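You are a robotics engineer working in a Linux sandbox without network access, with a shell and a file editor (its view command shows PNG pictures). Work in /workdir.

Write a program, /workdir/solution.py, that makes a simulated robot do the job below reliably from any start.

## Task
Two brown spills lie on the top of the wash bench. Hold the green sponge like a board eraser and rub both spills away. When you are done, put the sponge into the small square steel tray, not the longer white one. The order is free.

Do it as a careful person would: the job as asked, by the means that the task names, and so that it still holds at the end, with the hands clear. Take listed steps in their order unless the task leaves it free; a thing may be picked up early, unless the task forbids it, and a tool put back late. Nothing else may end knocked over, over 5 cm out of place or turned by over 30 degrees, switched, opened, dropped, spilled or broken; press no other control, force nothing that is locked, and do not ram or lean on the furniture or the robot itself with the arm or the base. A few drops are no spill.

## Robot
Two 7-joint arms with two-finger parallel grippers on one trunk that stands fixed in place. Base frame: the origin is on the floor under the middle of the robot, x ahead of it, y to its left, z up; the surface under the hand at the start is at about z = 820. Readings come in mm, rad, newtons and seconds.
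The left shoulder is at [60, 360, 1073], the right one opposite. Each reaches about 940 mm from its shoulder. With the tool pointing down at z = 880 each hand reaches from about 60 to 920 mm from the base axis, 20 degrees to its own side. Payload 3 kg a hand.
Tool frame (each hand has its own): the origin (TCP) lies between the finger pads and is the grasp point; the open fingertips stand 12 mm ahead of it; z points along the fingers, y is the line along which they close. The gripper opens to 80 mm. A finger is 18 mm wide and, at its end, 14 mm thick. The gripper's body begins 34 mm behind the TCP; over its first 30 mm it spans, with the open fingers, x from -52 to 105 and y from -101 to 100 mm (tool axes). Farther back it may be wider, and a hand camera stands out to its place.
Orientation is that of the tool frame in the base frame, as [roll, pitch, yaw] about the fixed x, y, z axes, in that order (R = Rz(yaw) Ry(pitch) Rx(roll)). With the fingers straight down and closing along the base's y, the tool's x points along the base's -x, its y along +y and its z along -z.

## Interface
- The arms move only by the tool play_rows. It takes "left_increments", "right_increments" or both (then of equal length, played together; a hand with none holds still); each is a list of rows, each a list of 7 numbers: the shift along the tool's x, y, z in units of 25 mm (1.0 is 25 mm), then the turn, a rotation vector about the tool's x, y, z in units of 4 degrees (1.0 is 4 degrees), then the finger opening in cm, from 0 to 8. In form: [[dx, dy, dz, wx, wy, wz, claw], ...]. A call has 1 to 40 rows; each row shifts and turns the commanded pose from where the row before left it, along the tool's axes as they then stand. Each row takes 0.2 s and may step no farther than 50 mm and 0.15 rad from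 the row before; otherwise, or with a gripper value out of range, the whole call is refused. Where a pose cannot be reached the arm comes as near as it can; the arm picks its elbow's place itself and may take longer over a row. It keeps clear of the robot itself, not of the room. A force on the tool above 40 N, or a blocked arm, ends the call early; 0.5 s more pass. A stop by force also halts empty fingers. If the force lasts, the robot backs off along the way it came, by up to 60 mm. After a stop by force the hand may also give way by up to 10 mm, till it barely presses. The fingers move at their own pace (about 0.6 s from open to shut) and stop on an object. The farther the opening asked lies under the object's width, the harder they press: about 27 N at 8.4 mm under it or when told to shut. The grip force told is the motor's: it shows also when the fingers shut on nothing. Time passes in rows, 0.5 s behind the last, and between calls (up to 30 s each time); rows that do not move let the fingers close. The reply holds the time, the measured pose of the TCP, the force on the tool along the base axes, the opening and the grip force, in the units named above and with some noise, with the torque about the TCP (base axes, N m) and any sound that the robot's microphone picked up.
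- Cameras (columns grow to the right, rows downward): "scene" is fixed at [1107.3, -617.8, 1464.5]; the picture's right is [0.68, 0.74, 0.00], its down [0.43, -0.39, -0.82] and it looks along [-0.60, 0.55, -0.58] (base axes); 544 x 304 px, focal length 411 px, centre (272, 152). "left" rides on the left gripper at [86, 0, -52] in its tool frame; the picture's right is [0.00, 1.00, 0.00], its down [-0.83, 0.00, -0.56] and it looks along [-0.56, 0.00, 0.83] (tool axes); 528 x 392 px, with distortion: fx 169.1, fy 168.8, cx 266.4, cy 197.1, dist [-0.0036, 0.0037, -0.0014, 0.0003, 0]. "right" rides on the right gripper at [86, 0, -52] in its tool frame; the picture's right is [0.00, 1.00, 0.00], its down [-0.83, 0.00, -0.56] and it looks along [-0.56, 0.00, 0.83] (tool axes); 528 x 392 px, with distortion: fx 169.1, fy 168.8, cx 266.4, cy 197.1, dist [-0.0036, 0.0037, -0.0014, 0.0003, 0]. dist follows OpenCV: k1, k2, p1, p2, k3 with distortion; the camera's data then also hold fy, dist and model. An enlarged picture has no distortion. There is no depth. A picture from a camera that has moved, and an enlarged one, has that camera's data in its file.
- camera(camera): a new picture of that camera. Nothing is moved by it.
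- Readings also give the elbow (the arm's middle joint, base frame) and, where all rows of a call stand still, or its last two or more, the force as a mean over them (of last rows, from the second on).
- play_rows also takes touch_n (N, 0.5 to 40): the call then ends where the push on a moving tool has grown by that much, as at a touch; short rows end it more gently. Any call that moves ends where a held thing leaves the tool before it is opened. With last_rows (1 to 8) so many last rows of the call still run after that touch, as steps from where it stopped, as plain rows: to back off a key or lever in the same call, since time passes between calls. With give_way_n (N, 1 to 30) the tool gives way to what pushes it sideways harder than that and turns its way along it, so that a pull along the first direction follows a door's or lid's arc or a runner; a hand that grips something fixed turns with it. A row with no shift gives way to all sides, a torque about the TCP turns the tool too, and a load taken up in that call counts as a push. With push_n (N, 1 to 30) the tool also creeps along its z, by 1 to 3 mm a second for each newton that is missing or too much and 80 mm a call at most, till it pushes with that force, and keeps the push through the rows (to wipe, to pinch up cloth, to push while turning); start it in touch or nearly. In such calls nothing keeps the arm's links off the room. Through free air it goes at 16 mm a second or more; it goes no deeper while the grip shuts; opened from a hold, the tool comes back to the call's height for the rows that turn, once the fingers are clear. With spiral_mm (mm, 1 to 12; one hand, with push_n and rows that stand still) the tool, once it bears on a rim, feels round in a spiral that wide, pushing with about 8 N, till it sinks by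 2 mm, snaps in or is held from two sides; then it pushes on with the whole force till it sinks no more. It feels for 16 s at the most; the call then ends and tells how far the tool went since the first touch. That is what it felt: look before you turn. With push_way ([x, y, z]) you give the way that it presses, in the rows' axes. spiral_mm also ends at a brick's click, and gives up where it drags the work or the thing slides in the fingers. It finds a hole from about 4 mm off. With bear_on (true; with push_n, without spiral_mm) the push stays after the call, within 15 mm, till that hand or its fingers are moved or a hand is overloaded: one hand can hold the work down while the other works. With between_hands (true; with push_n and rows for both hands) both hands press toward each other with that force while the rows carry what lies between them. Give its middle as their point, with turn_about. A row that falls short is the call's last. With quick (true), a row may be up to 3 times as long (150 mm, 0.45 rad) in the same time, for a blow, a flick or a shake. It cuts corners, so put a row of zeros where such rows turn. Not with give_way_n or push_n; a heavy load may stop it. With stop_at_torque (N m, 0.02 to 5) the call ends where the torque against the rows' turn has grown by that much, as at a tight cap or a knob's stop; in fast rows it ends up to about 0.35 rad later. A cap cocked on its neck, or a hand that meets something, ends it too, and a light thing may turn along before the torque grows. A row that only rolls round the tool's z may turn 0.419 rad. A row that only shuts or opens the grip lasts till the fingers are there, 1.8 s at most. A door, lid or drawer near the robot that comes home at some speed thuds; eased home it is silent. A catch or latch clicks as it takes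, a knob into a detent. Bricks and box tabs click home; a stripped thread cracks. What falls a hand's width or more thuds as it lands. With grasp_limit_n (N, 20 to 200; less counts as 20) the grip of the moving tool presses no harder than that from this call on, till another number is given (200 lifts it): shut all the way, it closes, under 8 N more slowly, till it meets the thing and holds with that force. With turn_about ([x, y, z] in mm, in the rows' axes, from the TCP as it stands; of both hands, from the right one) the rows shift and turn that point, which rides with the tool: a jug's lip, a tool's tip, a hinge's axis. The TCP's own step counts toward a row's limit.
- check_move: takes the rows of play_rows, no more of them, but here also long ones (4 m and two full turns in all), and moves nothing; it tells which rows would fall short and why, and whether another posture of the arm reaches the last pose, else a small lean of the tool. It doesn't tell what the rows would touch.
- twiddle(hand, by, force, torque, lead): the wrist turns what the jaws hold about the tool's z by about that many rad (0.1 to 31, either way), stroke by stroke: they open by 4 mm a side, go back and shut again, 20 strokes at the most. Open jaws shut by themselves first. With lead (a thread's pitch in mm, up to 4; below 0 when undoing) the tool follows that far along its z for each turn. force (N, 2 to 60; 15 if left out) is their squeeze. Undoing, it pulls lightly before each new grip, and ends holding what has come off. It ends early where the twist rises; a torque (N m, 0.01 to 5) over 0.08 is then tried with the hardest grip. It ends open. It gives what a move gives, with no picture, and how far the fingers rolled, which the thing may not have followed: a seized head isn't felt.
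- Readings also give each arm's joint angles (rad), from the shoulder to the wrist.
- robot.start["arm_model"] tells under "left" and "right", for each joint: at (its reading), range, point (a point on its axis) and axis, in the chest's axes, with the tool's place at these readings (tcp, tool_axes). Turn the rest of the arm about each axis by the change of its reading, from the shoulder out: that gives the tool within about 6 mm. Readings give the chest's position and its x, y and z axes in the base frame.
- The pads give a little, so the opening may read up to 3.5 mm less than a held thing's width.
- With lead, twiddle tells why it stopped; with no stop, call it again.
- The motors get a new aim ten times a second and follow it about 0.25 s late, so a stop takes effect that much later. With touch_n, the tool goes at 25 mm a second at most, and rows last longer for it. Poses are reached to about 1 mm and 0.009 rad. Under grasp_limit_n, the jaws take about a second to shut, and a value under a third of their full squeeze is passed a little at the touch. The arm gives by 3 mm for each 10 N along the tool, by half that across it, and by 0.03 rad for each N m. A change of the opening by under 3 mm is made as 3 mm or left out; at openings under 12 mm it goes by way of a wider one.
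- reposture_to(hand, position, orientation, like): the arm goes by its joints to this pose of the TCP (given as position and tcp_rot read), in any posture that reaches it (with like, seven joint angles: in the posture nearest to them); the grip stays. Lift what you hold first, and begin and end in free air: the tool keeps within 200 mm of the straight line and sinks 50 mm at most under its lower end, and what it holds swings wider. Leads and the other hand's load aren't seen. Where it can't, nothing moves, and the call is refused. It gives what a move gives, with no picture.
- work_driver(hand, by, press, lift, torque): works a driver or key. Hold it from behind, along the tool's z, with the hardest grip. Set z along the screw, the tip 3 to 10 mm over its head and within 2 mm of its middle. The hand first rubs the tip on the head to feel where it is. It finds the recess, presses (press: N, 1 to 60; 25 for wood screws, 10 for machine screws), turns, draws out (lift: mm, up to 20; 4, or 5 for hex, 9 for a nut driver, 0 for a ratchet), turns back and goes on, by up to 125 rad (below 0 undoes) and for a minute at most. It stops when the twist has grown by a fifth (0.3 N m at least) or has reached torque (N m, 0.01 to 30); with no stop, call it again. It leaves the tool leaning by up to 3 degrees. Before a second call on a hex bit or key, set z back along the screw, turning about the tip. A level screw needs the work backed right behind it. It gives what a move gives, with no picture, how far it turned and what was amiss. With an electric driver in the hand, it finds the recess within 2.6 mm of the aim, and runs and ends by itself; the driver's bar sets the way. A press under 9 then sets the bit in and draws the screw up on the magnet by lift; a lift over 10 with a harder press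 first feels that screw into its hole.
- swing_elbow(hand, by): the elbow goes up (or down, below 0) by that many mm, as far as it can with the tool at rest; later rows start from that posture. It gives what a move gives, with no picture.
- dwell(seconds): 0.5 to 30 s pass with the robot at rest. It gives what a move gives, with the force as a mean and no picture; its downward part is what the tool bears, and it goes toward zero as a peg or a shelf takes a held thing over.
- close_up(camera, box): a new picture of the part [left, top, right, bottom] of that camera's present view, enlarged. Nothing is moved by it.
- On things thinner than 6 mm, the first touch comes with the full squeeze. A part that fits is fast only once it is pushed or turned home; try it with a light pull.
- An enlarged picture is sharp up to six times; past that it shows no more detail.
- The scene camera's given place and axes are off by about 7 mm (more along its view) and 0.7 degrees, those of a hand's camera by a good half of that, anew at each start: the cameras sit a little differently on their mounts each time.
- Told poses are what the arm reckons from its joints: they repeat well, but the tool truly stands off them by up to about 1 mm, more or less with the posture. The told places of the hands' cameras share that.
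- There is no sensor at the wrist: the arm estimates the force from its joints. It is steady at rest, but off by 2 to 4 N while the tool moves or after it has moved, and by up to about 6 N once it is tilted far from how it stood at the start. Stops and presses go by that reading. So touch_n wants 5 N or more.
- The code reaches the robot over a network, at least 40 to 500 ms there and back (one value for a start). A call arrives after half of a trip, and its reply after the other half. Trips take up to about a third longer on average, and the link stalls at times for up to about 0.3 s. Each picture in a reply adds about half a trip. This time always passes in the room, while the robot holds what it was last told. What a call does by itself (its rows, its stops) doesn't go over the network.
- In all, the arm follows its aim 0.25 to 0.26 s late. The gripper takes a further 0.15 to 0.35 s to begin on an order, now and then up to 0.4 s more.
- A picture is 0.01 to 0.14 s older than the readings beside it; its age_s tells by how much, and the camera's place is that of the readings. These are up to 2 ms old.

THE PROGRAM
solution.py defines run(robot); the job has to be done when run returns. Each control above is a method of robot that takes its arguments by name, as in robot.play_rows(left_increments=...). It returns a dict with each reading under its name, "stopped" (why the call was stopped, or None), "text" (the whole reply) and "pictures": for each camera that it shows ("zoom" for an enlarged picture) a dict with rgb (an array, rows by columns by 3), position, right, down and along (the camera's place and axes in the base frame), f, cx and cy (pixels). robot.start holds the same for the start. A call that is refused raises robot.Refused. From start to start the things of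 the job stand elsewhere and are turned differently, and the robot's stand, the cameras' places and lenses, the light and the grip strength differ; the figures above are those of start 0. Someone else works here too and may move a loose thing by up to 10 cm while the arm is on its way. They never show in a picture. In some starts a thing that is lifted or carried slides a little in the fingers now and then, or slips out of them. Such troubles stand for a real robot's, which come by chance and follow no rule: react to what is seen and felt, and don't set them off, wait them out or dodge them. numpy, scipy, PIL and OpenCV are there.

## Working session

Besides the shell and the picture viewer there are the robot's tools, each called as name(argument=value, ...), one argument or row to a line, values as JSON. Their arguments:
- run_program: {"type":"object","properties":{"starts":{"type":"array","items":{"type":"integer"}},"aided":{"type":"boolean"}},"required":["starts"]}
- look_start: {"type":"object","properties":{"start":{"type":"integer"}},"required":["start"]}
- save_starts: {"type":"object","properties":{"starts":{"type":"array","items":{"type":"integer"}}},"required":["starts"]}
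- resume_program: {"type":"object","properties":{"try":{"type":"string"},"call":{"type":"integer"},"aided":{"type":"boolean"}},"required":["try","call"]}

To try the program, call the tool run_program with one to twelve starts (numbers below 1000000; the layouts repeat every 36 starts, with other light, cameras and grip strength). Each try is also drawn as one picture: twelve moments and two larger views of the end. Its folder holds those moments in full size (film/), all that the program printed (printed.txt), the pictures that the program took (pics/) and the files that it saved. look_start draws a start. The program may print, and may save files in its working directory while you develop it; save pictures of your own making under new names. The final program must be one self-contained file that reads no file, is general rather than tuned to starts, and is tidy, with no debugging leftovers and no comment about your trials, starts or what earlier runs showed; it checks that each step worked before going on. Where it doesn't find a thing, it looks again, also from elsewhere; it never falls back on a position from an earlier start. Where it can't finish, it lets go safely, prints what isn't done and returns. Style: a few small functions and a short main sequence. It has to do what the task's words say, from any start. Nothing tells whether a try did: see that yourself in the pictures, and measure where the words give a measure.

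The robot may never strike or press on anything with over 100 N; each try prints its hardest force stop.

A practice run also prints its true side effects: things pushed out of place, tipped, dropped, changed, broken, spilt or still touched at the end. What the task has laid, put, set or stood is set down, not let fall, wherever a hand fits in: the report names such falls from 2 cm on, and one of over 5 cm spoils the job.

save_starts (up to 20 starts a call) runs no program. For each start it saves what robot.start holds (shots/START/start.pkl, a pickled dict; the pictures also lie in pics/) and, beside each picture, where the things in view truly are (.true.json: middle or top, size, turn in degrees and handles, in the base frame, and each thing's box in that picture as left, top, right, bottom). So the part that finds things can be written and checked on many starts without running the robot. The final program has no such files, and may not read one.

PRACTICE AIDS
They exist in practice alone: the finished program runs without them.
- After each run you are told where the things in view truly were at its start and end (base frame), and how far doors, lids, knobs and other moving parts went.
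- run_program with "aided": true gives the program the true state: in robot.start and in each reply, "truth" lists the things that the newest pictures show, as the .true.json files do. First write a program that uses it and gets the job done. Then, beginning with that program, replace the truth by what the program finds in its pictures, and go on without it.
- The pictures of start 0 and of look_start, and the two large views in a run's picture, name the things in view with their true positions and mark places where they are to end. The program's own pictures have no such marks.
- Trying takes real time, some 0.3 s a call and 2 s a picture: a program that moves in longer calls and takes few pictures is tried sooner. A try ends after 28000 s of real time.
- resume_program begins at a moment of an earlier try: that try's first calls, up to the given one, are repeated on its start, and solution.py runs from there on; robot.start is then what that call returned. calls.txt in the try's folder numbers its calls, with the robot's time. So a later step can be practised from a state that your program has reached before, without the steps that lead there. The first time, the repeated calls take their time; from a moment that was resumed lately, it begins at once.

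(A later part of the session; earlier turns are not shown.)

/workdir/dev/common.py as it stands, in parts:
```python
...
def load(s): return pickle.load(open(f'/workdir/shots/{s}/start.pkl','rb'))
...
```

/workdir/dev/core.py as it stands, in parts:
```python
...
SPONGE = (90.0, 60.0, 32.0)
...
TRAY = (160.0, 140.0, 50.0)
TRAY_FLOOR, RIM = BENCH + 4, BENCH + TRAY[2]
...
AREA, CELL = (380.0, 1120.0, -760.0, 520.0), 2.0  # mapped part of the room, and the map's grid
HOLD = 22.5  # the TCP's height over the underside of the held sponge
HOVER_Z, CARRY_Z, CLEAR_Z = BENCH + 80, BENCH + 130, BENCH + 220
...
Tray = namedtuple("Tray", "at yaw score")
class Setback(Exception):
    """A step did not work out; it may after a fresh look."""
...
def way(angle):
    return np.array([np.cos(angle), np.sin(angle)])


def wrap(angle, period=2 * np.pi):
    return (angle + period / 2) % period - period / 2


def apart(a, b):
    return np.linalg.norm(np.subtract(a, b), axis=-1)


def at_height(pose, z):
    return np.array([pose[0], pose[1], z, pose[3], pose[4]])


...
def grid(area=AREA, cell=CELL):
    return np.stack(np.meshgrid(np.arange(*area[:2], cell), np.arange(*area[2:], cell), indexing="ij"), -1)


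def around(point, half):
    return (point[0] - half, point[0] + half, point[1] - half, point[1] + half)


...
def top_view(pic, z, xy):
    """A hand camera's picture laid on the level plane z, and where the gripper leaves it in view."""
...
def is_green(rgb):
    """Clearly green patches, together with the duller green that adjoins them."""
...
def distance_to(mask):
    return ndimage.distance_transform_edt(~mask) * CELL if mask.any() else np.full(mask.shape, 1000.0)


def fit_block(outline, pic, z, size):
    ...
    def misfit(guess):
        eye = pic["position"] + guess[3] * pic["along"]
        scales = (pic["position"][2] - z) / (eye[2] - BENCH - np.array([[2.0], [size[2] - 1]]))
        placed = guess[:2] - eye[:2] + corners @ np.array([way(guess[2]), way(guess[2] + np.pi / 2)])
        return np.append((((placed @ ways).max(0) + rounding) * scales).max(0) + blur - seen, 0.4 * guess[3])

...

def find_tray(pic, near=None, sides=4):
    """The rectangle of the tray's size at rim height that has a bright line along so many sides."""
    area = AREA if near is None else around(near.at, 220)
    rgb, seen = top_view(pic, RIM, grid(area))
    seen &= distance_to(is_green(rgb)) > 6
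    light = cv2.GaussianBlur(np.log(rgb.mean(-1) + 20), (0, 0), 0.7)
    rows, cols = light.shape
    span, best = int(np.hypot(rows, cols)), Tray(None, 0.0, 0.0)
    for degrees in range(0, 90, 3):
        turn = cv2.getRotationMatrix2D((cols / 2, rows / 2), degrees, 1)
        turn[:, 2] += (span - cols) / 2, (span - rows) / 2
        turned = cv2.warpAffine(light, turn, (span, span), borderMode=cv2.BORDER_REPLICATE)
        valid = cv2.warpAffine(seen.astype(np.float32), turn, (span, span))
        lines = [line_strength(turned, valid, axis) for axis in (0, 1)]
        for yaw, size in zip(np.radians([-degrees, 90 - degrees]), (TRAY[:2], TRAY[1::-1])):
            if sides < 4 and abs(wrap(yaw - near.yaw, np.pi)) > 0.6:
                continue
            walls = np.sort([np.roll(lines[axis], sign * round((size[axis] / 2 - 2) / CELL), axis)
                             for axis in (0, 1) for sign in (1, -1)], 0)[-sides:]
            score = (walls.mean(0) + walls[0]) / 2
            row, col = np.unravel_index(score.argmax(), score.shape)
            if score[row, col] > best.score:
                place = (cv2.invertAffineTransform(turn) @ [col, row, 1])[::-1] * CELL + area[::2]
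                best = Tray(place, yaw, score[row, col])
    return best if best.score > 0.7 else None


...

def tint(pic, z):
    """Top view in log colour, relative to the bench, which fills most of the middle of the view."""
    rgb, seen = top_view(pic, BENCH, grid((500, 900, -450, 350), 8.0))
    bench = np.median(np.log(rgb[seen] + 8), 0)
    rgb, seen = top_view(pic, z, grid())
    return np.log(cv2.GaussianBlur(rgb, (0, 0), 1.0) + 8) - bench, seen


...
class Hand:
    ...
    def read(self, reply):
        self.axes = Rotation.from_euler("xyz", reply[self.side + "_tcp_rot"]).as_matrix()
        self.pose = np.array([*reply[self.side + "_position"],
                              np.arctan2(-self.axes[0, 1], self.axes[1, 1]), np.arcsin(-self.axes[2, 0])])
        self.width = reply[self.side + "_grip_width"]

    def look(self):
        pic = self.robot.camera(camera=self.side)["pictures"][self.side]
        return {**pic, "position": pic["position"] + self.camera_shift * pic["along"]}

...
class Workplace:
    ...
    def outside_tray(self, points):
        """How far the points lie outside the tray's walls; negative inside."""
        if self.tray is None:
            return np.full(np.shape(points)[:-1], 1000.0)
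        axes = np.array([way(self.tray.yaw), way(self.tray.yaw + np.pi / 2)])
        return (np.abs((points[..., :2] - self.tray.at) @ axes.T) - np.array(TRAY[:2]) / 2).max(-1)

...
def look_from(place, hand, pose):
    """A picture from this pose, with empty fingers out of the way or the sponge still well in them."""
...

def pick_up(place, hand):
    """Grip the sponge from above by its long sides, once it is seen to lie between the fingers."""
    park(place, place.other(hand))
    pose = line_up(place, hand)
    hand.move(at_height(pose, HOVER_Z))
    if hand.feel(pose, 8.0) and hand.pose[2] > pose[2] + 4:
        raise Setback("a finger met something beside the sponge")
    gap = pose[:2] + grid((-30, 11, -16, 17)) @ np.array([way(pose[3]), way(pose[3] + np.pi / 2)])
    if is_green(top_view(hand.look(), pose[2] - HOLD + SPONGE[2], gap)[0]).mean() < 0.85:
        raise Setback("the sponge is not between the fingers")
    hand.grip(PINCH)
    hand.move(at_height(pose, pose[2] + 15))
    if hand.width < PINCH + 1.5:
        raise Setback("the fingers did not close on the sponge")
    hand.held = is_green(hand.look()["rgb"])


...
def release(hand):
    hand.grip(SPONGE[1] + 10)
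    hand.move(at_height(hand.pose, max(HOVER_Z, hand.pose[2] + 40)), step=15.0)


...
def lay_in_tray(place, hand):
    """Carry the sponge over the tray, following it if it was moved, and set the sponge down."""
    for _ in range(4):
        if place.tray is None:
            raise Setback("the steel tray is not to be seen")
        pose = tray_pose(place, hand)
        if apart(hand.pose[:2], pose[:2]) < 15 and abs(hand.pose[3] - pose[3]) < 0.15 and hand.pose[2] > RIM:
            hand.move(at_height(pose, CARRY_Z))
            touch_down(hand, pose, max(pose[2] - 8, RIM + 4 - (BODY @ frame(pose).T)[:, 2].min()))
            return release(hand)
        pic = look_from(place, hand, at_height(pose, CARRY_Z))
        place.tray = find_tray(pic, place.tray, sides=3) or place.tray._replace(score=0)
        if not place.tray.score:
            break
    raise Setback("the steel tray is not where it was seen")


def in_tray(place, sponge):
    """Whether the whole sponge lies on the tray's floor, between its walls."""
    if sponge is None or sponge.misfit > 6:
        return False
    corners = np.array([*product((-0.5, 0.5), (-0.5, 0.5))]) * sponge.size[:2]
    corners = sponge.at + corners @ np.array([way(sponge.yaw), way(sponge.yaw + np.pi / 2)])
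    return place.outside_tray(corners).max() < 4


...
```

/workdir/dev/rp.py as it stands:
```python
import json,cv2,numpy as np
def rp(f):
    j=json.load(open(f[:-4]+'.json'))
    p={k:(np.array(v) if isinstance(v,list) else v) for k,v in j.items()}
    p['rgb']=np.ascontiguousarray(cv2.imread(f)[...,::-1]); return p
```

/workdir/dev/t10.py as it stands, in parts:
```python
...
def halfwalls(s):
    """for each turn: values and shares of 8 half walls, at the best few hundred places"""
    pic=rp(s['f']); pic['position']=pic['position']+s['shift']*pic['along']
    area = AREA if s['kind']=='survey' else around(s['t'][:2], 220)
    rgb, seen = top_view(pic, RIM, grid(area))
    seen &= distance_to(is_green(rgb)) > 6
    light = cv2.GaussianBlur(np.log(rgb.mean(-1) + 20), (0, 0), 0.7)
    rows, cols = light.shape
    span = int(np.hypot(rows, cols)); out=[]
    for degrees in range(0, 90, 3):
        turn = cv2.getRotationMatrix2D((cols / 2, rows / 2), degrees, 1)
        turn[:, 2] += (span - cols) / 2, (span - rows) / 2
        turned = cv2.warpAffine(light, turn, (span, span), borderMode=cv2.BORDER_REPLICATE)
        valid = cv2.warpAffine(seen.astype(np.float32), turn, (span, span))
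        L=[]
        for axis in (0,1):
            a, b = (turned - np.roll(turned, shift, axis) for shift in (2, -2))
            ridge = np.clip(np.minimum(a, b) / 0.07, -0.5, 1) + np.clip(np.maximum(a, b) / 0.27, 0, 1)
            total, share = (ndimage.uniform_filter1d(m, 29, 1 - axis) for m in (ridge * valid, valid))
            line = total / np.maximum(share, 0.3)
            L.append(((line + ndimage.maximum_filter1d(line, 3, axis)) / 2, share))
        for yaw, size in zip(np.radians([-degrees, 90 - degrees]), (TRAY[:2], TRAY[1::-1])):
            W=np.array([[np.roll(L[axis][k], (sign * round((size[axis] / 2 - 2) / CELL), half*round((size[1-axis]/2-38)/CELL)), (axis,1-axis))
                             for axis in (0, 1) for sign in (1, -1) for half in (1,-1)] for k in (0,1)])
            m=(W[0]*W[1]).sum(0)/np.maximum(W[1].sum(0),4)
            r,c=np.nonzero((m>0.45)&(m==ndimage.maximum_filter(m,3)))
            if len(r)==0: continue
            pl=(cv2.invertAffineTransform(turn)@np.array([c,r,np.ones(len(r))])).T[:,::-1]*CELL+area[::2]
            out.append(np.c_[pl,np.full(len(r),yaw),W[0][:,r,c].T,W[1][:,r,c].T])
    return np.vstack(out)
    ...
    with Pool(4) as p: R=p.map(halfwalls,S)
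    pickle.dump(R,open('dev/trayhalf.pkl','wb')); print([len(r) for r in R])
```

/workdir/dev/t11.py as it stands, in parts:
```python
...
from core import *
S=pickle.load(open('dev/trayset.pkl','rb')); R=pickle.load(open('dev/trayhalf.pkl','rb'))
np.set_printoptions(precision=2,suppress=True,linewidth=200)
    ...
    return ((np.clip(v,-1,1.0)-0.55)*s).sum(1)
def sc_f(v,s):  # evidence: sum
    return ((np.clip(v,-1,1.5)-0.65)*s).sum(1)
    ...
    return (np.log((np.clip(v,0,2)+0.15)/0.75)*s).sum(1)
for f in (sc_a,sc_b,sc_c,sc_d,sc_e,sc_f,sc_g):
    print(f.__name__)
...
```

View /workdir/dev/m.png

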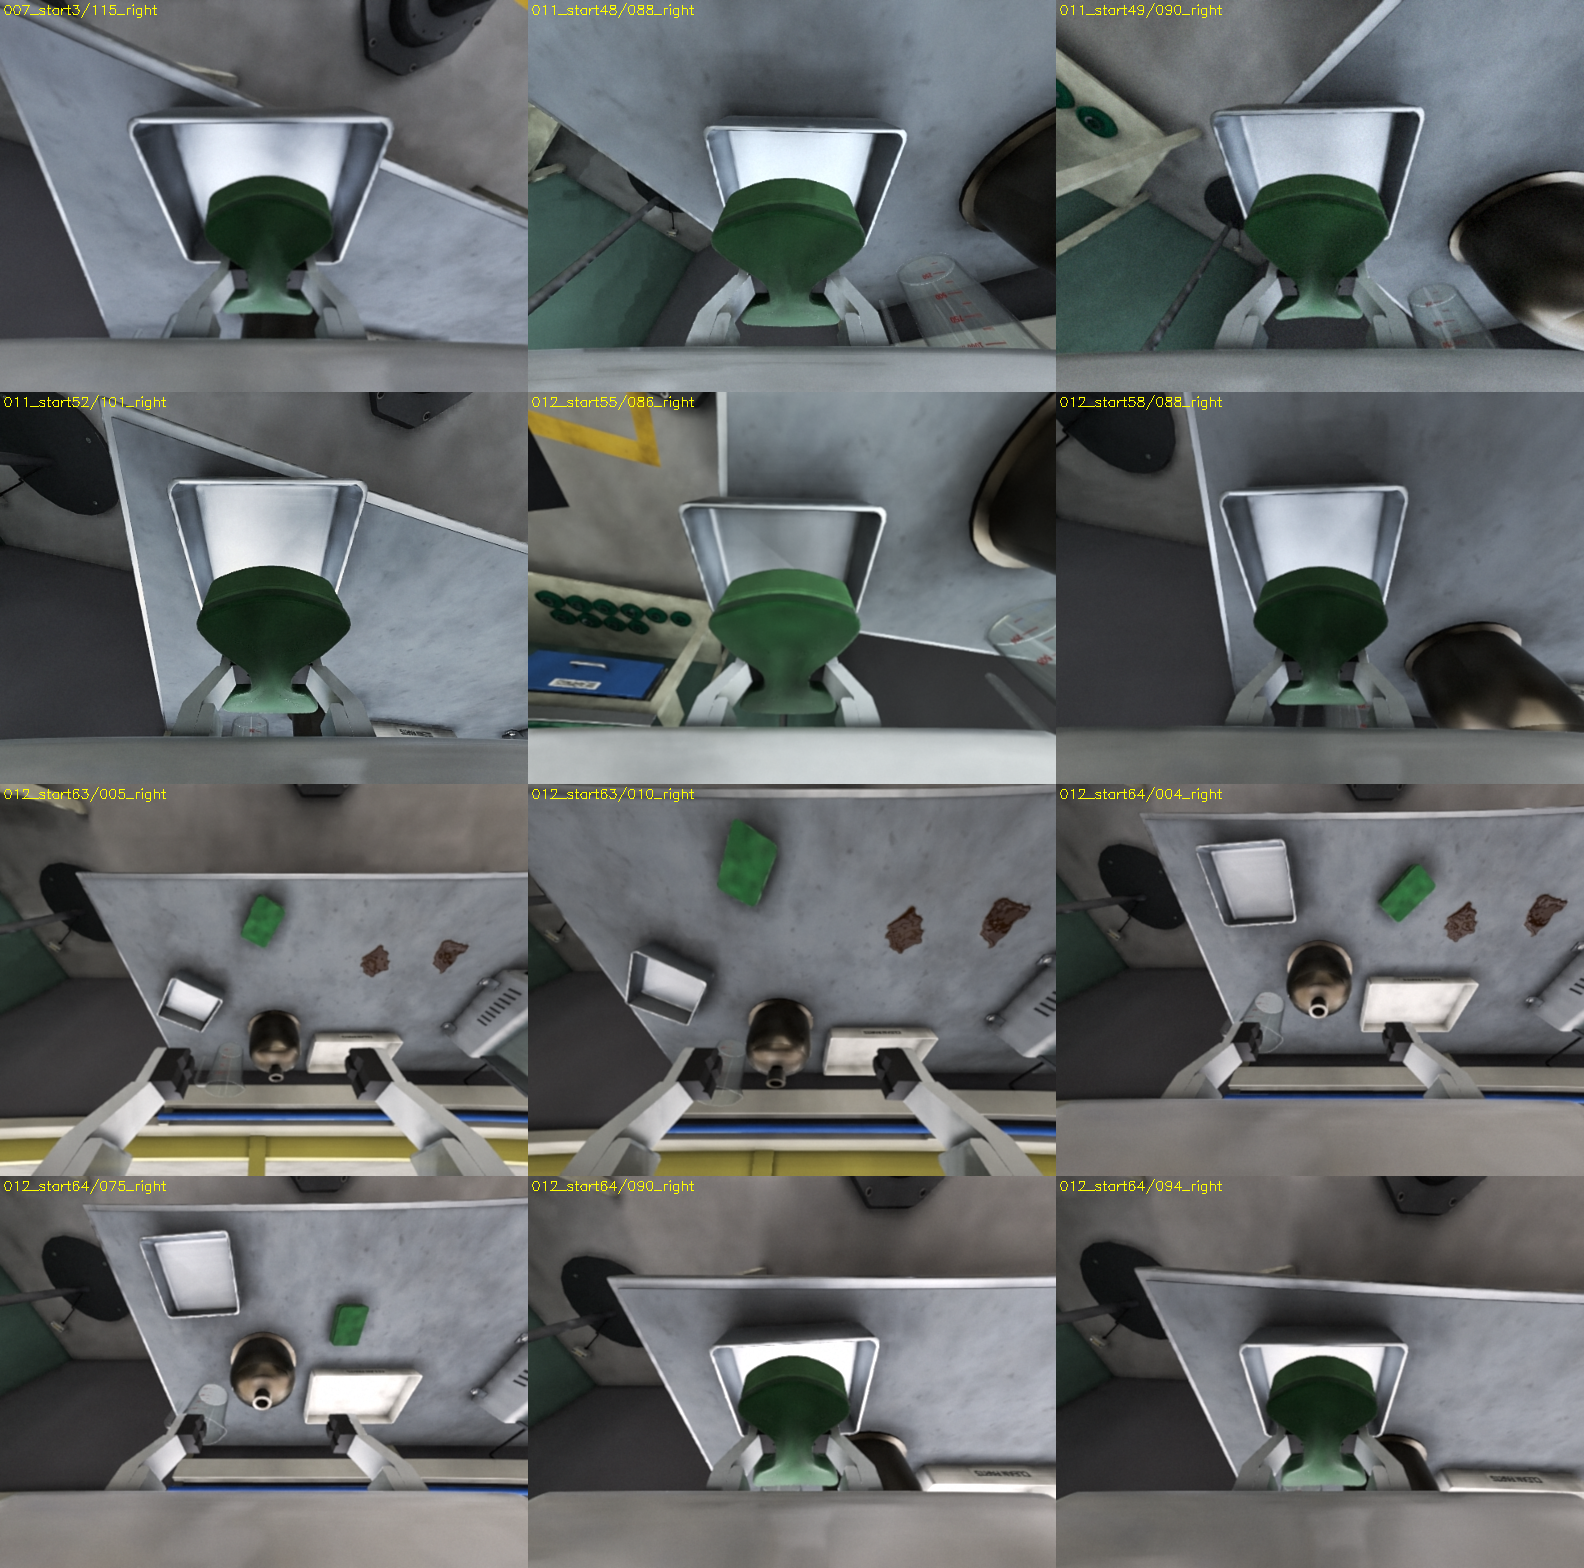

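```bash
cd /workdir; python3 - <<'E'
s=open('dev/t10.py').read()
s=s.replace("for shift in (2, -2))","for shift in (SH, -SH))").replace("(line + ndimage.maximum_filter1d(line, 3, axis)) / 2","(ndimage.maximum_filter1d(line, M1, axis) + ndimage.maximum_filter1d(line, M2, axis)) / 2")
s=s.replace("S=pickle","SH,M1,M2=map(int,sys.argv[1:4])\nS=pickle",1).replace("'dev/trayhalf.pkl'","'dev/trayhalf%s.pkl'%''.join(sys.argv[1:4])").replace("; print([len(r) for r in R])","").replace("Pool(4)","Pool(2)")
open('dev/t10.py','w').write(s)
s=open('dev/t11.py').read().split("print()\n")[0].replace("open('dev/trayhalf.pkl'","open('dev/trayhalf%s.pkl'%sys.argv[1]").replace("(sc_a,sc_b,sc_c,sc_d,sc_e,sc_f,sc_g)","(sc_d,sc_e,sc_h,sc_i)").replace("def sc_f(","def sc_h(v,s): return ((np.clip(v,0,1.0)-0.6)*s).sum(1)\ndef sc_i(v,s): return ((np.clip(v,0,1.2)-0.7)*s).sum(1)\ndef sc_f(")
open('dev/t11.py','w').write(s)
E
for v in "3 1 3" "2 1 5" "3 1 5" "2 3 5"; do OMP_NUM_THREADS=1 python3 dev/t10.py $v; echo == $v; python3 dev/t11.py ${v// /}; done
```

```text
== 3 1 3
sc_d
   survey true low [0.26 2.33 2.84 2.92] false high [2.1  2.13 2.15] margin [-0.94  1.05  1.07  1.54]
   hover true low [1.48 1.56 1.79 1.79] false high [2.12 2.18 2.39] margin [-0.15  0.2   0.21  0.32]
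   final true low [3.95 4.12 4.8  4.8 ] false high [1.46 2.01 2.05] margin [2.75 2.79 2.95 3.34]
sc_e
   survey true low [0.28 2.   2.35 2.44] false high [1.75 1.79 1.81] margin [-0.62  0.82  0.87  1.14]
   hover true low [1.23 1.5  1.56 1.66] false high [1.63 1.69 1.91] margin [0.15 0.27 0.29 0.39]
   final true low [3.12 3.13 3.6  3.6 ] false high [1.18 1.47 1.82] margin [1.78 2.13 2.36 2.38]
sc_h
   survey true low [0.24 1.69 1.99 2.08] false high [1.47 1.51 1.55] margin [-0.56  0.68  0.74  1.04]
   hover true low [1.02 1.24 1.33 1.38] false high [1.33 1.46 1.64] margin [0.04 0.18 0.21 0.29]
   final true low [2.72 2.73 3.2  3.2 ] false high [0.93 1.07 1.51] margin [1.69 2.1  2.11 2.13]
sc_i
   survey true low [-0.18  1.71  2.12  2.12] false high [1.48 1.62 1.74] margin [-1.18  0.77  0.81  1.07]
   hover true low [1.05 1.06 1.36 1.37] false high [1.5  1.7  1.82] margin [-0.35 -0.03  0.03  0.34]
   final true low [3.15 3.32 4.   4.  ] false high [1.   1.21 1.34] margin [2.44 2.66 2.79 2.84]
== 2 1 5
sc_d
   survey true low [1.68 1.93 2.34 2.35] false high [1.46 1.73 1.76] margin [0.73 1.27 1.36 1.36]
   hover true low [1.38 1.54 1.73 1.75] false high [1.95 2.03 2.18] margin [-0.04  0.17  0.19  0.42]
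   final true low [4.41 4.61 4.61 4.65] false high [1.28 1.28 1.56] margin [3.24 3.52 3.52 3.63]
sc_e
   survey true low [1.52 1.79 2.04 2.15] false high [1.33 1.48 1.52] margin [0.89 1.07 1.15 1.28]
   hover true low [1.34 1.5  1.54 1.58] false high [1.47 1.61 1.87] margin [0.27 0.45 0.46 0.52]
   final true low [3.52 3.59 3.6  3.6 ] false high [0.89 0.91 1.1 ] margin [2.5  2.69 2.71 2.73]
sc_h
   survey true low [1.21 1.39 1.64 1.75] false high [1.13 1.16 1.21] margin [0.59 0.93 1.   1.01]
   hover true low [1.09 1.29 1.29 1.34] false high [1.24 1.33 1.61] margin [0.14 0.27 0.38 0.46]
   final true low [3.13 3.19 3.2  3.2 ] false high [0.83 0.83 0.84] margin [2.36 2.37 2.37 2.43]
sc_i
   survey true low [1.04 1.13 1.54 1.55] false high [1.05 1.06 1.09] margin [0.13 0.78 0.8  0.89]
   hover true low [0.92 1.1  1.26 1.27] false high [1.48 1.56 1.61] margin [-0.22 -0.06  0.32  0.32]
   final true low [3.63 3.81 3.81 3.85] false high [1.   1.05 1.05] margin [2.95 2.95 3.   3.03]
== 3 1 5
sc_d
   survey true low [-1.46  2.7   2.71  2.79] false high [2.1  2.12 2.16] margin [-2.66  1.12  1.13  1.56]
   hover true low [1.48 1.79 1.8  1.81] false high [2.12 2.31 2.39] margin [0.09 0.2  0.2  0.3 ]
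   final true low [3.95 4.12 4.8  4.8 ] false high [1.5  2.03 2.1 ] margin [2.7  2.77 2.95 3.3 ]
sc_e
   survey true low [-1.43  2.1   2.11  2.26] false high [1.77 1.79 1.81] margin [-2.33  0.88  0.89  1.14]
   hover true low [1.23 1.56 1.61 1.67] false high [1.63 1.75 1.91] margin [0.27 0.27 0.29 0.35]
   final true low [3.12 3.13 3.6  3.6 ] false high [1.37 1.52 1.87] margin [1.73 2.08 2.23 2.36]
sc_h
   survey true low [-1.27  1.7   1.71  1.95] false high [1.47 1.51 1.57] margin [-2.07  0.74  0.75  1.04]
   hover true low [1.02 1.33 1.35 1.38] false high [1.33 1.51 1.64] margin [0.15 0.18 0.21 0.29]
   final true low [2.72 2.73 3.2  3.2 ] false high [0.98 1.23 1.56] margin [1.64 1.97 2.1  2.1 ]
sc_i
   survey true low [-1.69  1.9   1.91  2.13] false high [1.48 1.62 1.73] margin [-2.69  0.83  0.85  1.11]
   hover true low [1.05 1.28 1.36 1.37] false high [1.5  1.82 1.83] margin [-0.14 -0.03  0.03  0.27]
   final true low [3.15 3.32 4.   4.  ] false high [0.99 1.31 1.39] margin [2.44 2.61 2.69 2.85]
== 2 3 5
sc_d
   survey true low [0.43 2.21 2.93 2.99] false high [1.47 2.09 2.14] margin [-0.77  1.75  1.84  1.88]
   hover true low [1.99 2.01 2.06 2.06] false high [2.29 2.41 2.47] margin [0.18 0.23 0.41 0.5 ]
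   final true low [4.68 4.77 4.8  4.8 ] false high [1.34 1.37 2.16] margin [2.64 3.43 3.46 3.47]
sc_e
   survey true low [0.55 1.71 2.42 2.5 ] false high [1.33 1.61 1.67] margin [-0.35  1.3   1.36  1.49]
   hover true low [1.64 1.65 1.69 1.74] false high [1.73 1.92 1.99] margin [0.33 0.44 0.47 0.62]
   final true low [3.6 3.6 3.6 3.6] false high [1.11 1.22 1.69] margin [1.91 2.38 2.49 2.66]
sc_h
   survey true low [0.15 1.4  2.06 2.14] false high [1.13 1.28 1.34] margin [-0.65  1.17  1.28  1.28]
   hover true low [1.4  1.45 1.46 1.5 ] false high [1.49 1.62 1.72] margin [0.32 0.32 0.51 0.52]
   final true low [3.2 3.2 3.2 3.2] false high [0.92 0.93 1.39] margin [1.81 2.27 2.28 2.37]
sc_i
   survey true low [-0.37  1.59  2.2   2.27] false high [1.07 1.39 1.45] margin [-1.37  1.31  1.4   1.49]
   hover true low [1.48 1.56 1.61 1.62] false high [1.8  1.82 1.89] margin [-0.    0.22  0.22  0.59]
   final true low [3.88 3.97 4.   4.  ] false high [1.05 1.06 1.57] margin [2.43 2.94 2.95 3.  ]
```

```bash
cd /workdir; cp dev/core.py dev/core_v2.py; python3 - <<'E'
s=open('dev/core.py').read()
a=s.index("def find_tray("); b=s.index("def tint(")
s=s[:a]+'''def find_tray(pic, near=None):
    """The rectangle of the tray's size at rim height whose walls, where in view, show as bright lines."""
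    area = AREA if near is None else around(near.at, 220)
    rgb, seen = top_view(pic, RIM, grid(area))
    seen &= distance_to(is_green(rgb)) > 6
    light = cv2.GaussianBlur(np.log(rgb.mean(-1) + 20), (0, 0), 0.7)
    rows, cols = light.shape
    span, best = int(np.hypot(rows, cols)), Tray(None, 0.0, 0.0)
    doubt = 0.0 if near is None else 0.6 * (apart(np.indices((span, span)).T, span / 2) * CELL > 25)
    for degrees in range(0, 90, 3):
        turn = cv2.getRotationMatrix2D((cols / 2, rows / 2), degrees, 1)
        turn[:, 2] += (span - cols) / 2, (span - rows) / 2
        turned = cv2.warpAffine(light, turn, (span, span), borderMode=cv2.BORDER_REPLICATE)
        valid = cv2.warpAffine(seen.astype(np.float32), turn, (span, span))
        lines = [half_walls(turned, valid, axis) for axis in (0, 1)]
        for yaw, size in zip(np.radians([-degrees, 90 - degrees]), (TRAY[:2], TRAY[1::-1])):
            if near is not None and abs(wrap(yaw - near.yaw, np.pi)) > 0.6:
                continue
            out, along = np.rint((np.array(size) / 2 - [[2], [38]]) / CELL).astype(int)
            score = sum(np.roll(lines[axis], (side * out[axis], half * along[1 - axis]), (axis, 1 - axis))
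                        for axis, side, half in product((0, 1), (1, -1), (1, -1))) - doubt
            row, col = np.unravel_index(score.argmax(), score.shape)
            if score[row, col] > best.score:
                place = (cv2.invertAffineTransform(turn) @ [col, row, 1])[::-1] * CELL + area[::2]
                best = Tray(place, yaw, score[row, col])
    return best if best.score > (1.5 if near is None else 0.8) else None


def half_walls(light, valid, axis):
    """Evidence for or against a bright line, half as long as a tray's wall, square to this axis."""
    a, b = (light - np.roll(light, shift, axis) for shift in (2, -2))
    ridge = np.clip(np.minimum(a, b) / 0.07, -0.5, 1) + np.clip(np.maximum(a, b) / 0.27, 0, 1)
    total, share = (ndimage.uniform_filter1d(m, int(58 / CELL), 1 - axis) for m in (ridge * valid, valid))
    line = total / np.maximum(share, 0.3)
    line = sum(ndimage.maximum_filter1d(line, slack, axis) for slack in (1, 3, 5)) / 3
    return share * (np.minimum(line, 0.9 + 0.1 * line) - 0.55)


'''+s[b:]
s=s.replace('''        pic = look_from(place, hand, at_height(pose, CARRY_Z))
        place.tray = find_tray(pic, place.tray, sides=3) or place.tray._replace(score=0)
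        if not place.tray.score:
            break
''','''        tray = find_tray(look_from(place, hand, at_height(pose, CARRY_Z)), place.tray)
        if tray is None:
            break
        place.tray = tray
''').replace('''        if place.tray is None:
            raise Setback("the steel tray is not to be seen")
        pose = tray_pose''','''        pose = tray_pose''')
s=s.replace('''    gap = pose[:2] + grid((-30, 11, -16, 17)) @ np.array([way(pose[3]), way(pose[3] + np.pi / 2)])
    if is_green(top_view(hand.look(), pose[2] - HOLD + SPONGE[2], gap)[0]).mean() < 0.85:
''','''    if not between_fingers(hand.look(), pose):
''').replace('''def pick_up(''','''def between_fingers(pic, pose):
    """Whether the sponge's near end stands where it must for this grip to take its middle."""
    strip = grid((-70, -19, -16, 17))
    green = is_green(top_view(pic, pose[2] - HOLD, pose[:2] + strip @ axes_at(pose[3]))[0])
    return (green == (strip[..., 0] > 2 - SPONGE[0] / 2)).mean() > 0.75


def pick_up(''')
s=s.replace('''def wrap(''','''def axes_at(yaw):
    return np.array([way(yaw), way(yaw + np.pi / 2)])


def wrap(''')
s=s.replace("np.array([way(guess[2]), way(guess[2] + np.pi / 2)])","axes_at(guess[2])").replace("np.array([way(sponge.yaw), way(sponge.yaw + np.pi / 2)])","axes_at(sponge.yaw)")
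s=s.replace('''        axes = np.array([way(self.tray.yaw), way(self.tray.yaw + np.pi / 2)])
        return (np.abs((points[..., :2] - self.tray.at) @ axes.T) - np.array(TRAY[:2]) / 2).max(-1)''','''        local = (points[..., :2] - self.tray.at) @ axes_at(self.tray.yaw).T
        return (np.abs(local) - np.array(TRAY[:2]) / 2).max(-1)''')
s=s.replace("max(HOVER_Z, hand.pose[2] + 40)), step=15.0)","hand.pose[2] + 60), step=10.0)")
open('dev/core.py','w').write(s)
E
cat > dev/t12.py <<'E'
import sys,pickle; sys.path.insert(0,'dev')
from rp import *
from core import *
from multiprocessing import Pool
S=pickle.load(open('dev/trayset.pkl','rb'))
def f(s):
    pic=rp(s['f']); pic['position']=pic['position']+s['shift']*pic['along']
    rng=np.random.default_rng(int(s['t'][0]))
    R=[]
    for off in ([0] if s['kind']=='survey' else [10,40,70,100]):
        t=find_tray(pic,None if s['kind']=='survey' else Tray(s['t'][:2]+off*way(rng.uniform(0,7)),s['t'][2]+rng.uniform(-.1,.1),0))
        R.append((999,0,0) if t is None else (round(apart(t.at,s['t'][:2])),round(np.degrees(wrap(t.yaw-s['t'][2],np.pi))),round(float(t.score),1)))
    return R
if __name__=='__main__':
    with Pool(2) as p: R=p.map(f,S)
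    for kind in ('survey','hover','final'):
        A=np.array([r for s,r in zip(S,R) if s['kind']==kind])
        print(kind,'err',np.sort(A[...,0],0)[-4:].T.tolist(),'yaw',np.sort(abs(A[...,1]),0)[-3:].T.tolist(),'score',np.sort(A[...,2],0)[:4].T.tolist())
E
time OMP_NUM_THREADS=1 python3 dev/t12.py; grep -n "class Workplace" -A16 dev/core.py
```

```text
survey err [[10.0, 12.0, 12.0, 14.0]] yaw [[2.0, 2.0, 2.0]] score [[1.7, 2.2, 2.6, 2.7]]
hover err [[9.0, 9.0, 9.0, 13.0], [9.0, 10.0, 11.0, 12.0], [9.0, 10.0, 10.0, 11.0], [9.0, 9.0, 9.0, 12.0]] yaw [[1.0, 2.0, 2.0], [1.0, 2.0, 2.0], [1.0, 2.0, 2.0], [2.0, 2.0, 2.0]] score [[1.7, 1.8, 1.8, 1.8], [1.0, 1.1, 1.2, 1.2], [1.1, 1.2, 1.2, 1.2], [1.0, 1.2, 1.2, 1.2]]
final err [[6.0, 7.0, 7.0, 10.0], [6.0, 8.0, 8.0, 10.0], [6.0, 7.0, 8.0, 11.0], [6.0, 7.0, 8.0, 12.0]] yaw [[2.0, 2.0, 2.0], [1.0, 2.0, 2.0], [1.0, 1.0, 2.0], [1.0, 2.0, 2.0]] score [[4.1, 4.2, 4.2, 4.2], [3.5, 3.6, 3.6, 3.6], [3.5, 3.6, 3.6, 3.6], [3.5, 3.6, 3.6, 3.6]]
356:class Workplace:
357-    """The two hands, and what was last seen on the bench."""
358-
359-    def __init__(self, robot):
360-        self.hands = Hand(robot, "left"), Hand(robot, "right")
361-        self.sponge = self.tray = None
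362-        self.spills = []
363-        self.to_tall = self.to_edge = np.full(grid().shape[:2], 1000.0)
364-
365-    def other(self, hand):
366-        return self.hands[hand is self.hands[0]]
367-
368-    def outside_tray(self, points):
369-        """How far the points lie outside the tray's walls; negative inside."""
370-        if self.tray is None:
371-            return np.full(np.shape(points)[:-1], 1000.0)
372-        local = (points[..., :2] - self.tray.at) @ axes_at(self.tray.yaw).T
real	0m41.632s
user	1m16.634s
sys	0m0.673s
```

```bash
cd /workdir; cat dev/core.py dev/debug_tail.py > solution.py; python3 -c "import solution"; rm -f log.txt
```

```text
(no output)
```

run_program(
  starts=[66,67,68,69,70,71,72,73,74,75,76,77],
  aided=true,
)

```text
start 66: the program ran to its end; ended at 211 s after 74 calls; force stops 0; side effects: none; picture: runs/023_start66/film.png
truly, at the start (base frame, mm): sponge middle [492.0, 93.0, 836.0]; drip tray middle [515.0, -430.0, 845.0], turned 79.0 degrees; smeared pump casing middle [706.0, -140.0, 904.0], turned 0.0 degrees; measuring jug middle [826.0, -320.0, 892.0], turned -90.0 degrees
truly, at the end (base frame, mm): sponge middle [493.0, -426.0, 840.0]; drip tray middle [509.0, -429.0, 845.0], turned 79.0 degrees; ultrasonic bath start button middle [633.0, 570.0, 850.0], slid to -0.0 (shut 0.0, open 5.0); ultrasonic bath lid middle [739.0, 650.0, 1003.0], turned to -0.0 degrees (shut 0.0, open 100.0)
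truly, parts that move: ultrasonic bath lid turns from 0 (shut) to 100 (open) degrees: -0 at the start, -0 to -0 on the way, -0 at the end; ultrasonic bath start button slides from 0 (shut) to 5 (open) mm: -0 at the start, -0 to -0 on the way, -0 at the end
Both spills are rubbed away and the sponge lies in the steel tray.

start 67: the program ran to its end; ended at 242 s after 71 calls; force stops 0; side effects: none; picture: runs/023_start67/film.png
truly, at the start (base frame, mm): sponge middle [538.0, -207.0, 836.0]; drip tray middle [562.0, -377.0, 845.0], turned 165.0 degrees; smeared pump casing middle [800.0, -288.0, 904.0], turned 0.0 degrees; ultrasonic bath start button middle [683.0, 520.0, 850.0], slid to -0.0 (shut 0.0, open 5.0); ultrasonic bath lid middle [789.0, 600.0, 1003.0], turned to -0.0 degrees (shut 0.0, open 100.0)
truly, at the end (base frame, mm): sponge middle [565.0, -378.0, 840.0]; drip tray middle [562.0, -377.0, 845.0], turned 165.0 degrees; ultrasonic bath start button middle [683.0, 520.0, 850.0], slid to -0.0 (shut 0.0, open 5.0); ultrasonic bath lid middle [789.0, 600.0, 1003.0], turned to -0.0 degrees (shut 0.0, open 100.0)
truly, parts that move: ultrasonic bath start button slides from 0 (shut) to 5 (open) mm: -0 at the start, -0 to -0 on the way, -0 at the end; ultrasonic bath lid turns from 0 (shut) to 100 (open) degrees: -0 at the start, -0 to -0 on the way, -0 at the end
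Both spills are rubbed away and the sponge lies in the steel tray.

start 68: the program ran to its end; ended at 255 s after 81 calls; force stops 0; side effects: none; picture: runs/023_start68/film.png
truly, at the start (base frame, mm): sponge middle [773.0, 25.0, 836.0]; drip tray middle [534.0, -437.0, 845.0], turned -93.0 degrees; ultrasonic bath lid middle [739.0, 550.0, 1003.0], turned to -0.0 degrees (shut 0.0, open 100.0); ultrasonic bath start button middle [633.0, 470.0, 850.0], slid to -0.0 (shut 0.0, open 5.0)
truly, at the end (base frame, mm): sponge middle [537.0, -437.0, 840.0]; drip tray middle [534.0, -437.0, 845.0], turned -93.0 degrees; ultrasonic bath lid middle [739.0, 550.0, 1003.0], turned to -0.0 degrees (shut 0.0, open 100.0); ultrasonic bath start button middle [633.0, 470.0, 850.0], slid to -0.0 (shut 0.0, open 5.0)
truly, parts that move: ultrasonic bath lid turns from 0 (shut) to 100 (open) degrees: -0 at the start, -0 to -0 on the way, -0 at the end; ultrasonic bath start button slides from 0 (shut) to 5 (open) mm: -0 at the start, -0 to -0 on the way, -0 at the end
Both spills are rubbed away and the sponge lies in the steel tray.

start 69: the program ran to its end; ended at 220 s after 72 calls; force stops 0; side effects: none; picture: runs/023_start69/film.png
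truly, at the start (base frame, mm): sponge middle [559.0, -156.0, 836.0]; drip tray middle [517.0, -382.0, 845.0], turned 130.0 degrees; smeared pump casing middle [750.0, -252.0, 904.0], turned 0.0 degrees; measuring jug middle [870.0, -433.0, 892.0], turned -90.0 degrees
truly, at the end (base frame, mm): sponge middle [517.0, -378.0, 840.0]; drip tray middle [517.0, -382.0, 845.0], turned 130.0 degrees; ultrasonic bath lid middle [739.0, 600.0, 1003.0], turned to -0.0 degrees (shut 0.0, open 100.0); ultrasonic bath start button middle [633.0, 520.0, 850.0], slid to -0.0 (shut 0.0, open 5.0); smeared pump casing middle [750.0, -252.0, 904.0], turned 0.0 degrees
truly, parts that move: ultrasonic bath lid turns from 0 (shut) to 100 (open) degrees: -0 at the start, -0 to -0 on the way, -0 at the end; ultrasonic bath start button slides from 0 (shut) to 5 (open) mm: -0 at the start, -0 to -0 on the way, -0 at the end
Both spills are rubbed away and the sponge lies in the steel tray.

start 70: the program ran to its end; ended at 226 s after 71 calls; force stops 0; side effects: none; picture: runs/023_start70/film.png
truly, at the start (base frame, mm): sponge middle [570.0, -47.0, 836.0]; drip tray middle [644.0, -385.0, 845.0], turned 10.0 degrees
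truly, at the end (base frame, mm): sponge middle [644.0, -379.0, 840.0]; drip tray middle [644.0, -385.0, 845.0], turned 10.0 degrees; ultrasonic bath start button middle [683.0, 520.0, 850.0], slid to -0.0 (shut 0.0, open 5.0); ultrasonic bath lid middle [789.0, 600.0, 1003.0], turned to -0.0 degrees (shut 0.0, open 100.0)
truly, parts that move: ultrasonic bath start button slides from 0 (shut) to 5 (open) mm: -0 at the start, -0 to -0 on the way, -0 at the end; ultrasonic bath lid turns from 0 (shut) to 100 (open) degrees: -0 at the start, -0 to -0 on the way, -0 at the end
Both spills are rubbed away and the sponge lies in the steel tray.

start 71: the program ran to its end; ended at 353 s after 123 calls; force stops 0; side effects: none; picture: runs/023_start71/film.png
truly, at the start (base frame, mm): sponge middle [541.0, -175.0, 836.0]; drip tray middle [607.0, -515.0, 845.0], turned 164.0 degrees; smeared pump casing middle [800.0, -255.0, 904.0], turned 0.0 degrees; ultrasonic bath start button middle [683.0, 520.0, 850.0], slid to -0.0 (shut 0.0, open 5.0)
truly, at the end (base frame, mm): sponge middle [607.0, -515.0, 840.0]; drip tray middle [607.0, -515.0, 845.0], turned 164.0 degrees; ultrasonic bath start button middle [683.0, 520.0, 850.0], slid to -0.0 (shut 0.0, open 5.0); ultrasonic bath lid middle [789.0, 600.0, 1003.0], turned to -0.0 degrees (shut 0.0, open 100.0)
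truly, parts that move: ultrasonic bath start button slides from 0 (shut) to 5 (open) mm: -0 at the start, -0 to -0 on the way, -0 at the end; ultrasonic bath lid turns from 0 (shut) to 100 (open) degrees: -0 at the start, -0 to -0 on the way, -0 at the end
Setback in rubbing away the spill at [663.  66.]: the sponge has slid up between the fingers
Setback in putting the sponge into the steel tray: the steel tray is not where it was seen
Both spills are rubbed away and the sponge lies in the steel tray.

start 72: the program ran to its end; ended at 255 s after 89 calls; force stops 0; side effects: none; picture: runs/023_start72/film.png
truly, at the start (base frame, mm): sponge middle [740.0, -126.0, 836.0]; drip tray middle [706.0, -364.0, 845.0], turned 100.0 degrees; ultrasonic bath start button middle [633.0, 520.0, 850.0], slid to -0.0 (shut 0.0, open 5.0); smeared pump casing middle [939.0, -190.0, 904.0], turned 0.0 degrees; ultrasonic bath lid middle [739.0, 600.0, 1003.0], turned to -0.0 degrees (shut 0.0, open 100.0)
truly, at the end (base frame, mm): sponge middle [707.0, -359.0, 840.0]; drip tray middle [706.0, -364.0, 845.0], turned 100.0 degrees; ultrasonic bath lid middle [739.0, 600.0, 1003.0], turned to -0.0 degrees (shut 0.0, open 100.0); ultrasonic bath start button middle [633.0, 520.0, 850.0], slid to -0.0 (shut 0.0, open 5.0)
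truly, parts that move: ultrasonic bath start button slides from 0 (shut) to 5 (open) mm: -0 at the start, -0 to -0 on the way, -0 at the end; ultrasonic bath lid turns from 0 (shut) to 100 (open) degrees: -0 at the start, -0 to -0 on the way, -0 at the end
Both spills are rubbed away and the sponge lies in the steel tray.

start 73: the program ran to its end; ended at 318 s after 103 calls; force stops 0; side effects: none; picture: runs/023_start73/film.png
truly, at the start (base frame, mm): sponge middle [742.0, 71.0, 836.0]; drip tray middle [508.0, -365.0, 845.0], turned 32.0 degrees
truly, at the end (base frame, mm): sponge middle [507.0, -367.0, 840.0]; drip tray middle [508.0, -365.0, 845.0], turned 32.0 degrees; ultrasonic bath lid middle [739.0, 600.0, 1003.0], turned to -0.0 degrees (shut 0.0, open 100.0); ultrasonic bath start button middle [633.0, 520.0, 850.0], slid to -0.0 (shut 0.0, open 5.0)
truly, parts that move: ultrasonic bath lid turns from 0 (shut) to 100 (open) degrees: -0 at the start, -0 to -0 on the way, -0 at the end; ultrasonic bath start button slides from 0 (shut) to 5 (open) mm: -0 at the start, -0 to -0 on the way, -0 at the end
Setback in rubbing away the spill at [599. 249.]: the sponge has slid up between the fingers
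Both spills are rubbed away and the sponge lies in the steel tray.

start 74: the program ran to its end; ended at 235 s after 71 calls; force stops 0; side effects: none; picture: runs/023_start74/film.png
truly, at the start (base frame, mm): sponge middle [590.0, 28.0, 836.0]; drip tray middle [604.0, -369.0, 845.0], turned -71.0 degrees; smeared pump casing middle [883.0, -140.0, 904.0], turned 0.0 degrees; measuring jug middle [1003.0, -320.0, 892.0], turned -90.0 degrees; ultrasonic bath start button middle [733.0, 570.0, 850.0], slid to -0.0 (shut 0.0, open 5.0)
truly, at the end (base frame, mm): sponge middle [607.0, -370.0, 840.0]; drip tray middle [604.0, -369.0, 845.0], turned -71.0 degrees
truly, parts that move: ultrasonic bath start button slides from 0 (shut) to 5 (open) mm: -0 at the start, -0 to -0 on the way, -0 at the end; ultrasonic bath lid turns from 0 (shut) to 100 (open) degrees: -0 at the start, -0 to -0 on the way, -0 at the end
Both spills are rubbed away and the sponge lies in the steel tray.

start 75: the program ran to its end; ended at 234 s after 73 calls; force stops 0; side effects: none; picture: runs/023_start75/film.png
truly, at the start (base frame, mm): sponge middle [568.0, 33.0, 836.0]; drip tray middle [536.0, -430.0, 845.0], turned 111.0 degrees; smeared pump casing middle [800.0, -287.0, 904.0], turned 0.0 degrees; measuring jug middle [920.0, -467.0, 892.0], turned -90.0 degrees; ultrasonic bath start button middle [683.0, 470.0, 850.0], slid to -0.0 (shut 0.0, open 5.0); ultrasonic bath lid middle [789.0, 550.0, 1003.0], turned to -0.0 degrees (shut 0.0, open 100.0)
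truly, at the end (base frame, mm): sponge middle [537.0, -429.0, 840.0]; drip tray middle [536.0, -430.0, 845.0], turned 111.0 degrees; ultrasonic bath start button middle [683.0, 470.0, 850.0], slid to -0.0 (shut 0.0, open 5.0); ultrasonic bath lid middle [789.0, 550.0, 1003.0], turned to -0.0 degrees (shut 0.0, open 100.0)
truly, parts that move: ultrasonic bath start button slides from 0 (shut) to 5 (open) mm: -0 at the start, -0 to -0 on the way, -0 at the end; ultrasonic bath lid turns from 0 (shut) to 100 (open) degrees: -0 at the start, -0 to -0 on the way, -0 at the end
Both spills are rubbed away and the sponge lies in the steel tray.

start 76: the program ran to its end; ended at 223 s after 71 calls; force stops 0; side effects: none; picture: runs/023_start76/film.png
truly, at the start (base frame, mm): sponge middle [592.0, -203.0, 836.0]; drip tray middle [706.0, -435.0, 845.0], turned -43.0 degrees; draining tray middle [959.0, 100.0, 840.0], turned -90.0 degrees; smeared pump casing middle [839.0, -190.0, 904.0], turned 0.0 degrees
truly, at the end (base frame, mm): sponge middle [710.0, -435.0, 840.0]; drip tray middle [706.0, -435.0, 845.0], turned -43.0 degrees; ultrasonic bath start button middle [683.0, 520.0, 850.0], slid to -0.0 (shut 0.0, open 5.0); ultrasonic bath lid middle [789.0, 600.0, 1003.0], turned to -0.0 degrees (shut 0.0, open 100.0)
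truly, parts that move: ultrasonic bath start button slides from 0 (shut) to 5 (open) mm: -0 at the start, -0 to -0 on the way, -0 at the end; ultrasonic bath lid turns from 0 (shut) to 100 (open) degrees: -0 at the start, -0 to -0 on the way, -0 at the end
Both spills are rubbed away and the sponge lies in the steel tray.

start 77: the program ran to its end; ended at 222 s after 71 calls; force stops 0; side effects: none; picture: runs/023_start77/film.png
truly, at the start (base frame, mm): sponge middle [704.0, -58.0, 836.0]; drip tray middle [556.0, -382.0, 845.0], turned 62.0 degrees; smeared pump casing middle [800.0, -322.0, 904.0], turned 0.0 degrees
truly, at the end (base frame, mm): sponge middle [558.0, -386.0, 840.0]; drip tray middle [556.0, -382.0, 845.0], turned 62.0 degrees; ultrasonic bath start button middle [683.0, 520.0, 850.0], slid to -0.0 (shut 0.0, open 5.0); ultrasonic bath lid middle [789.0, 600.0, 1003.0], turned to -0.0 degrees (shut 0.0, open 100.0)
truly, parts that move: ultrasonic bath start button slides from 0 (shut) to 5 (open) mm: -0 at the start, -0 to -0 on the way, -0 at the end; ultrasonic bath lid turns from 0 (shut) to 100 (open) degrees: -0 at the start, -0 to -0 on the way, -0 at the end
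Both spills are rubbed away and the sponge lies in the steel tray.
```

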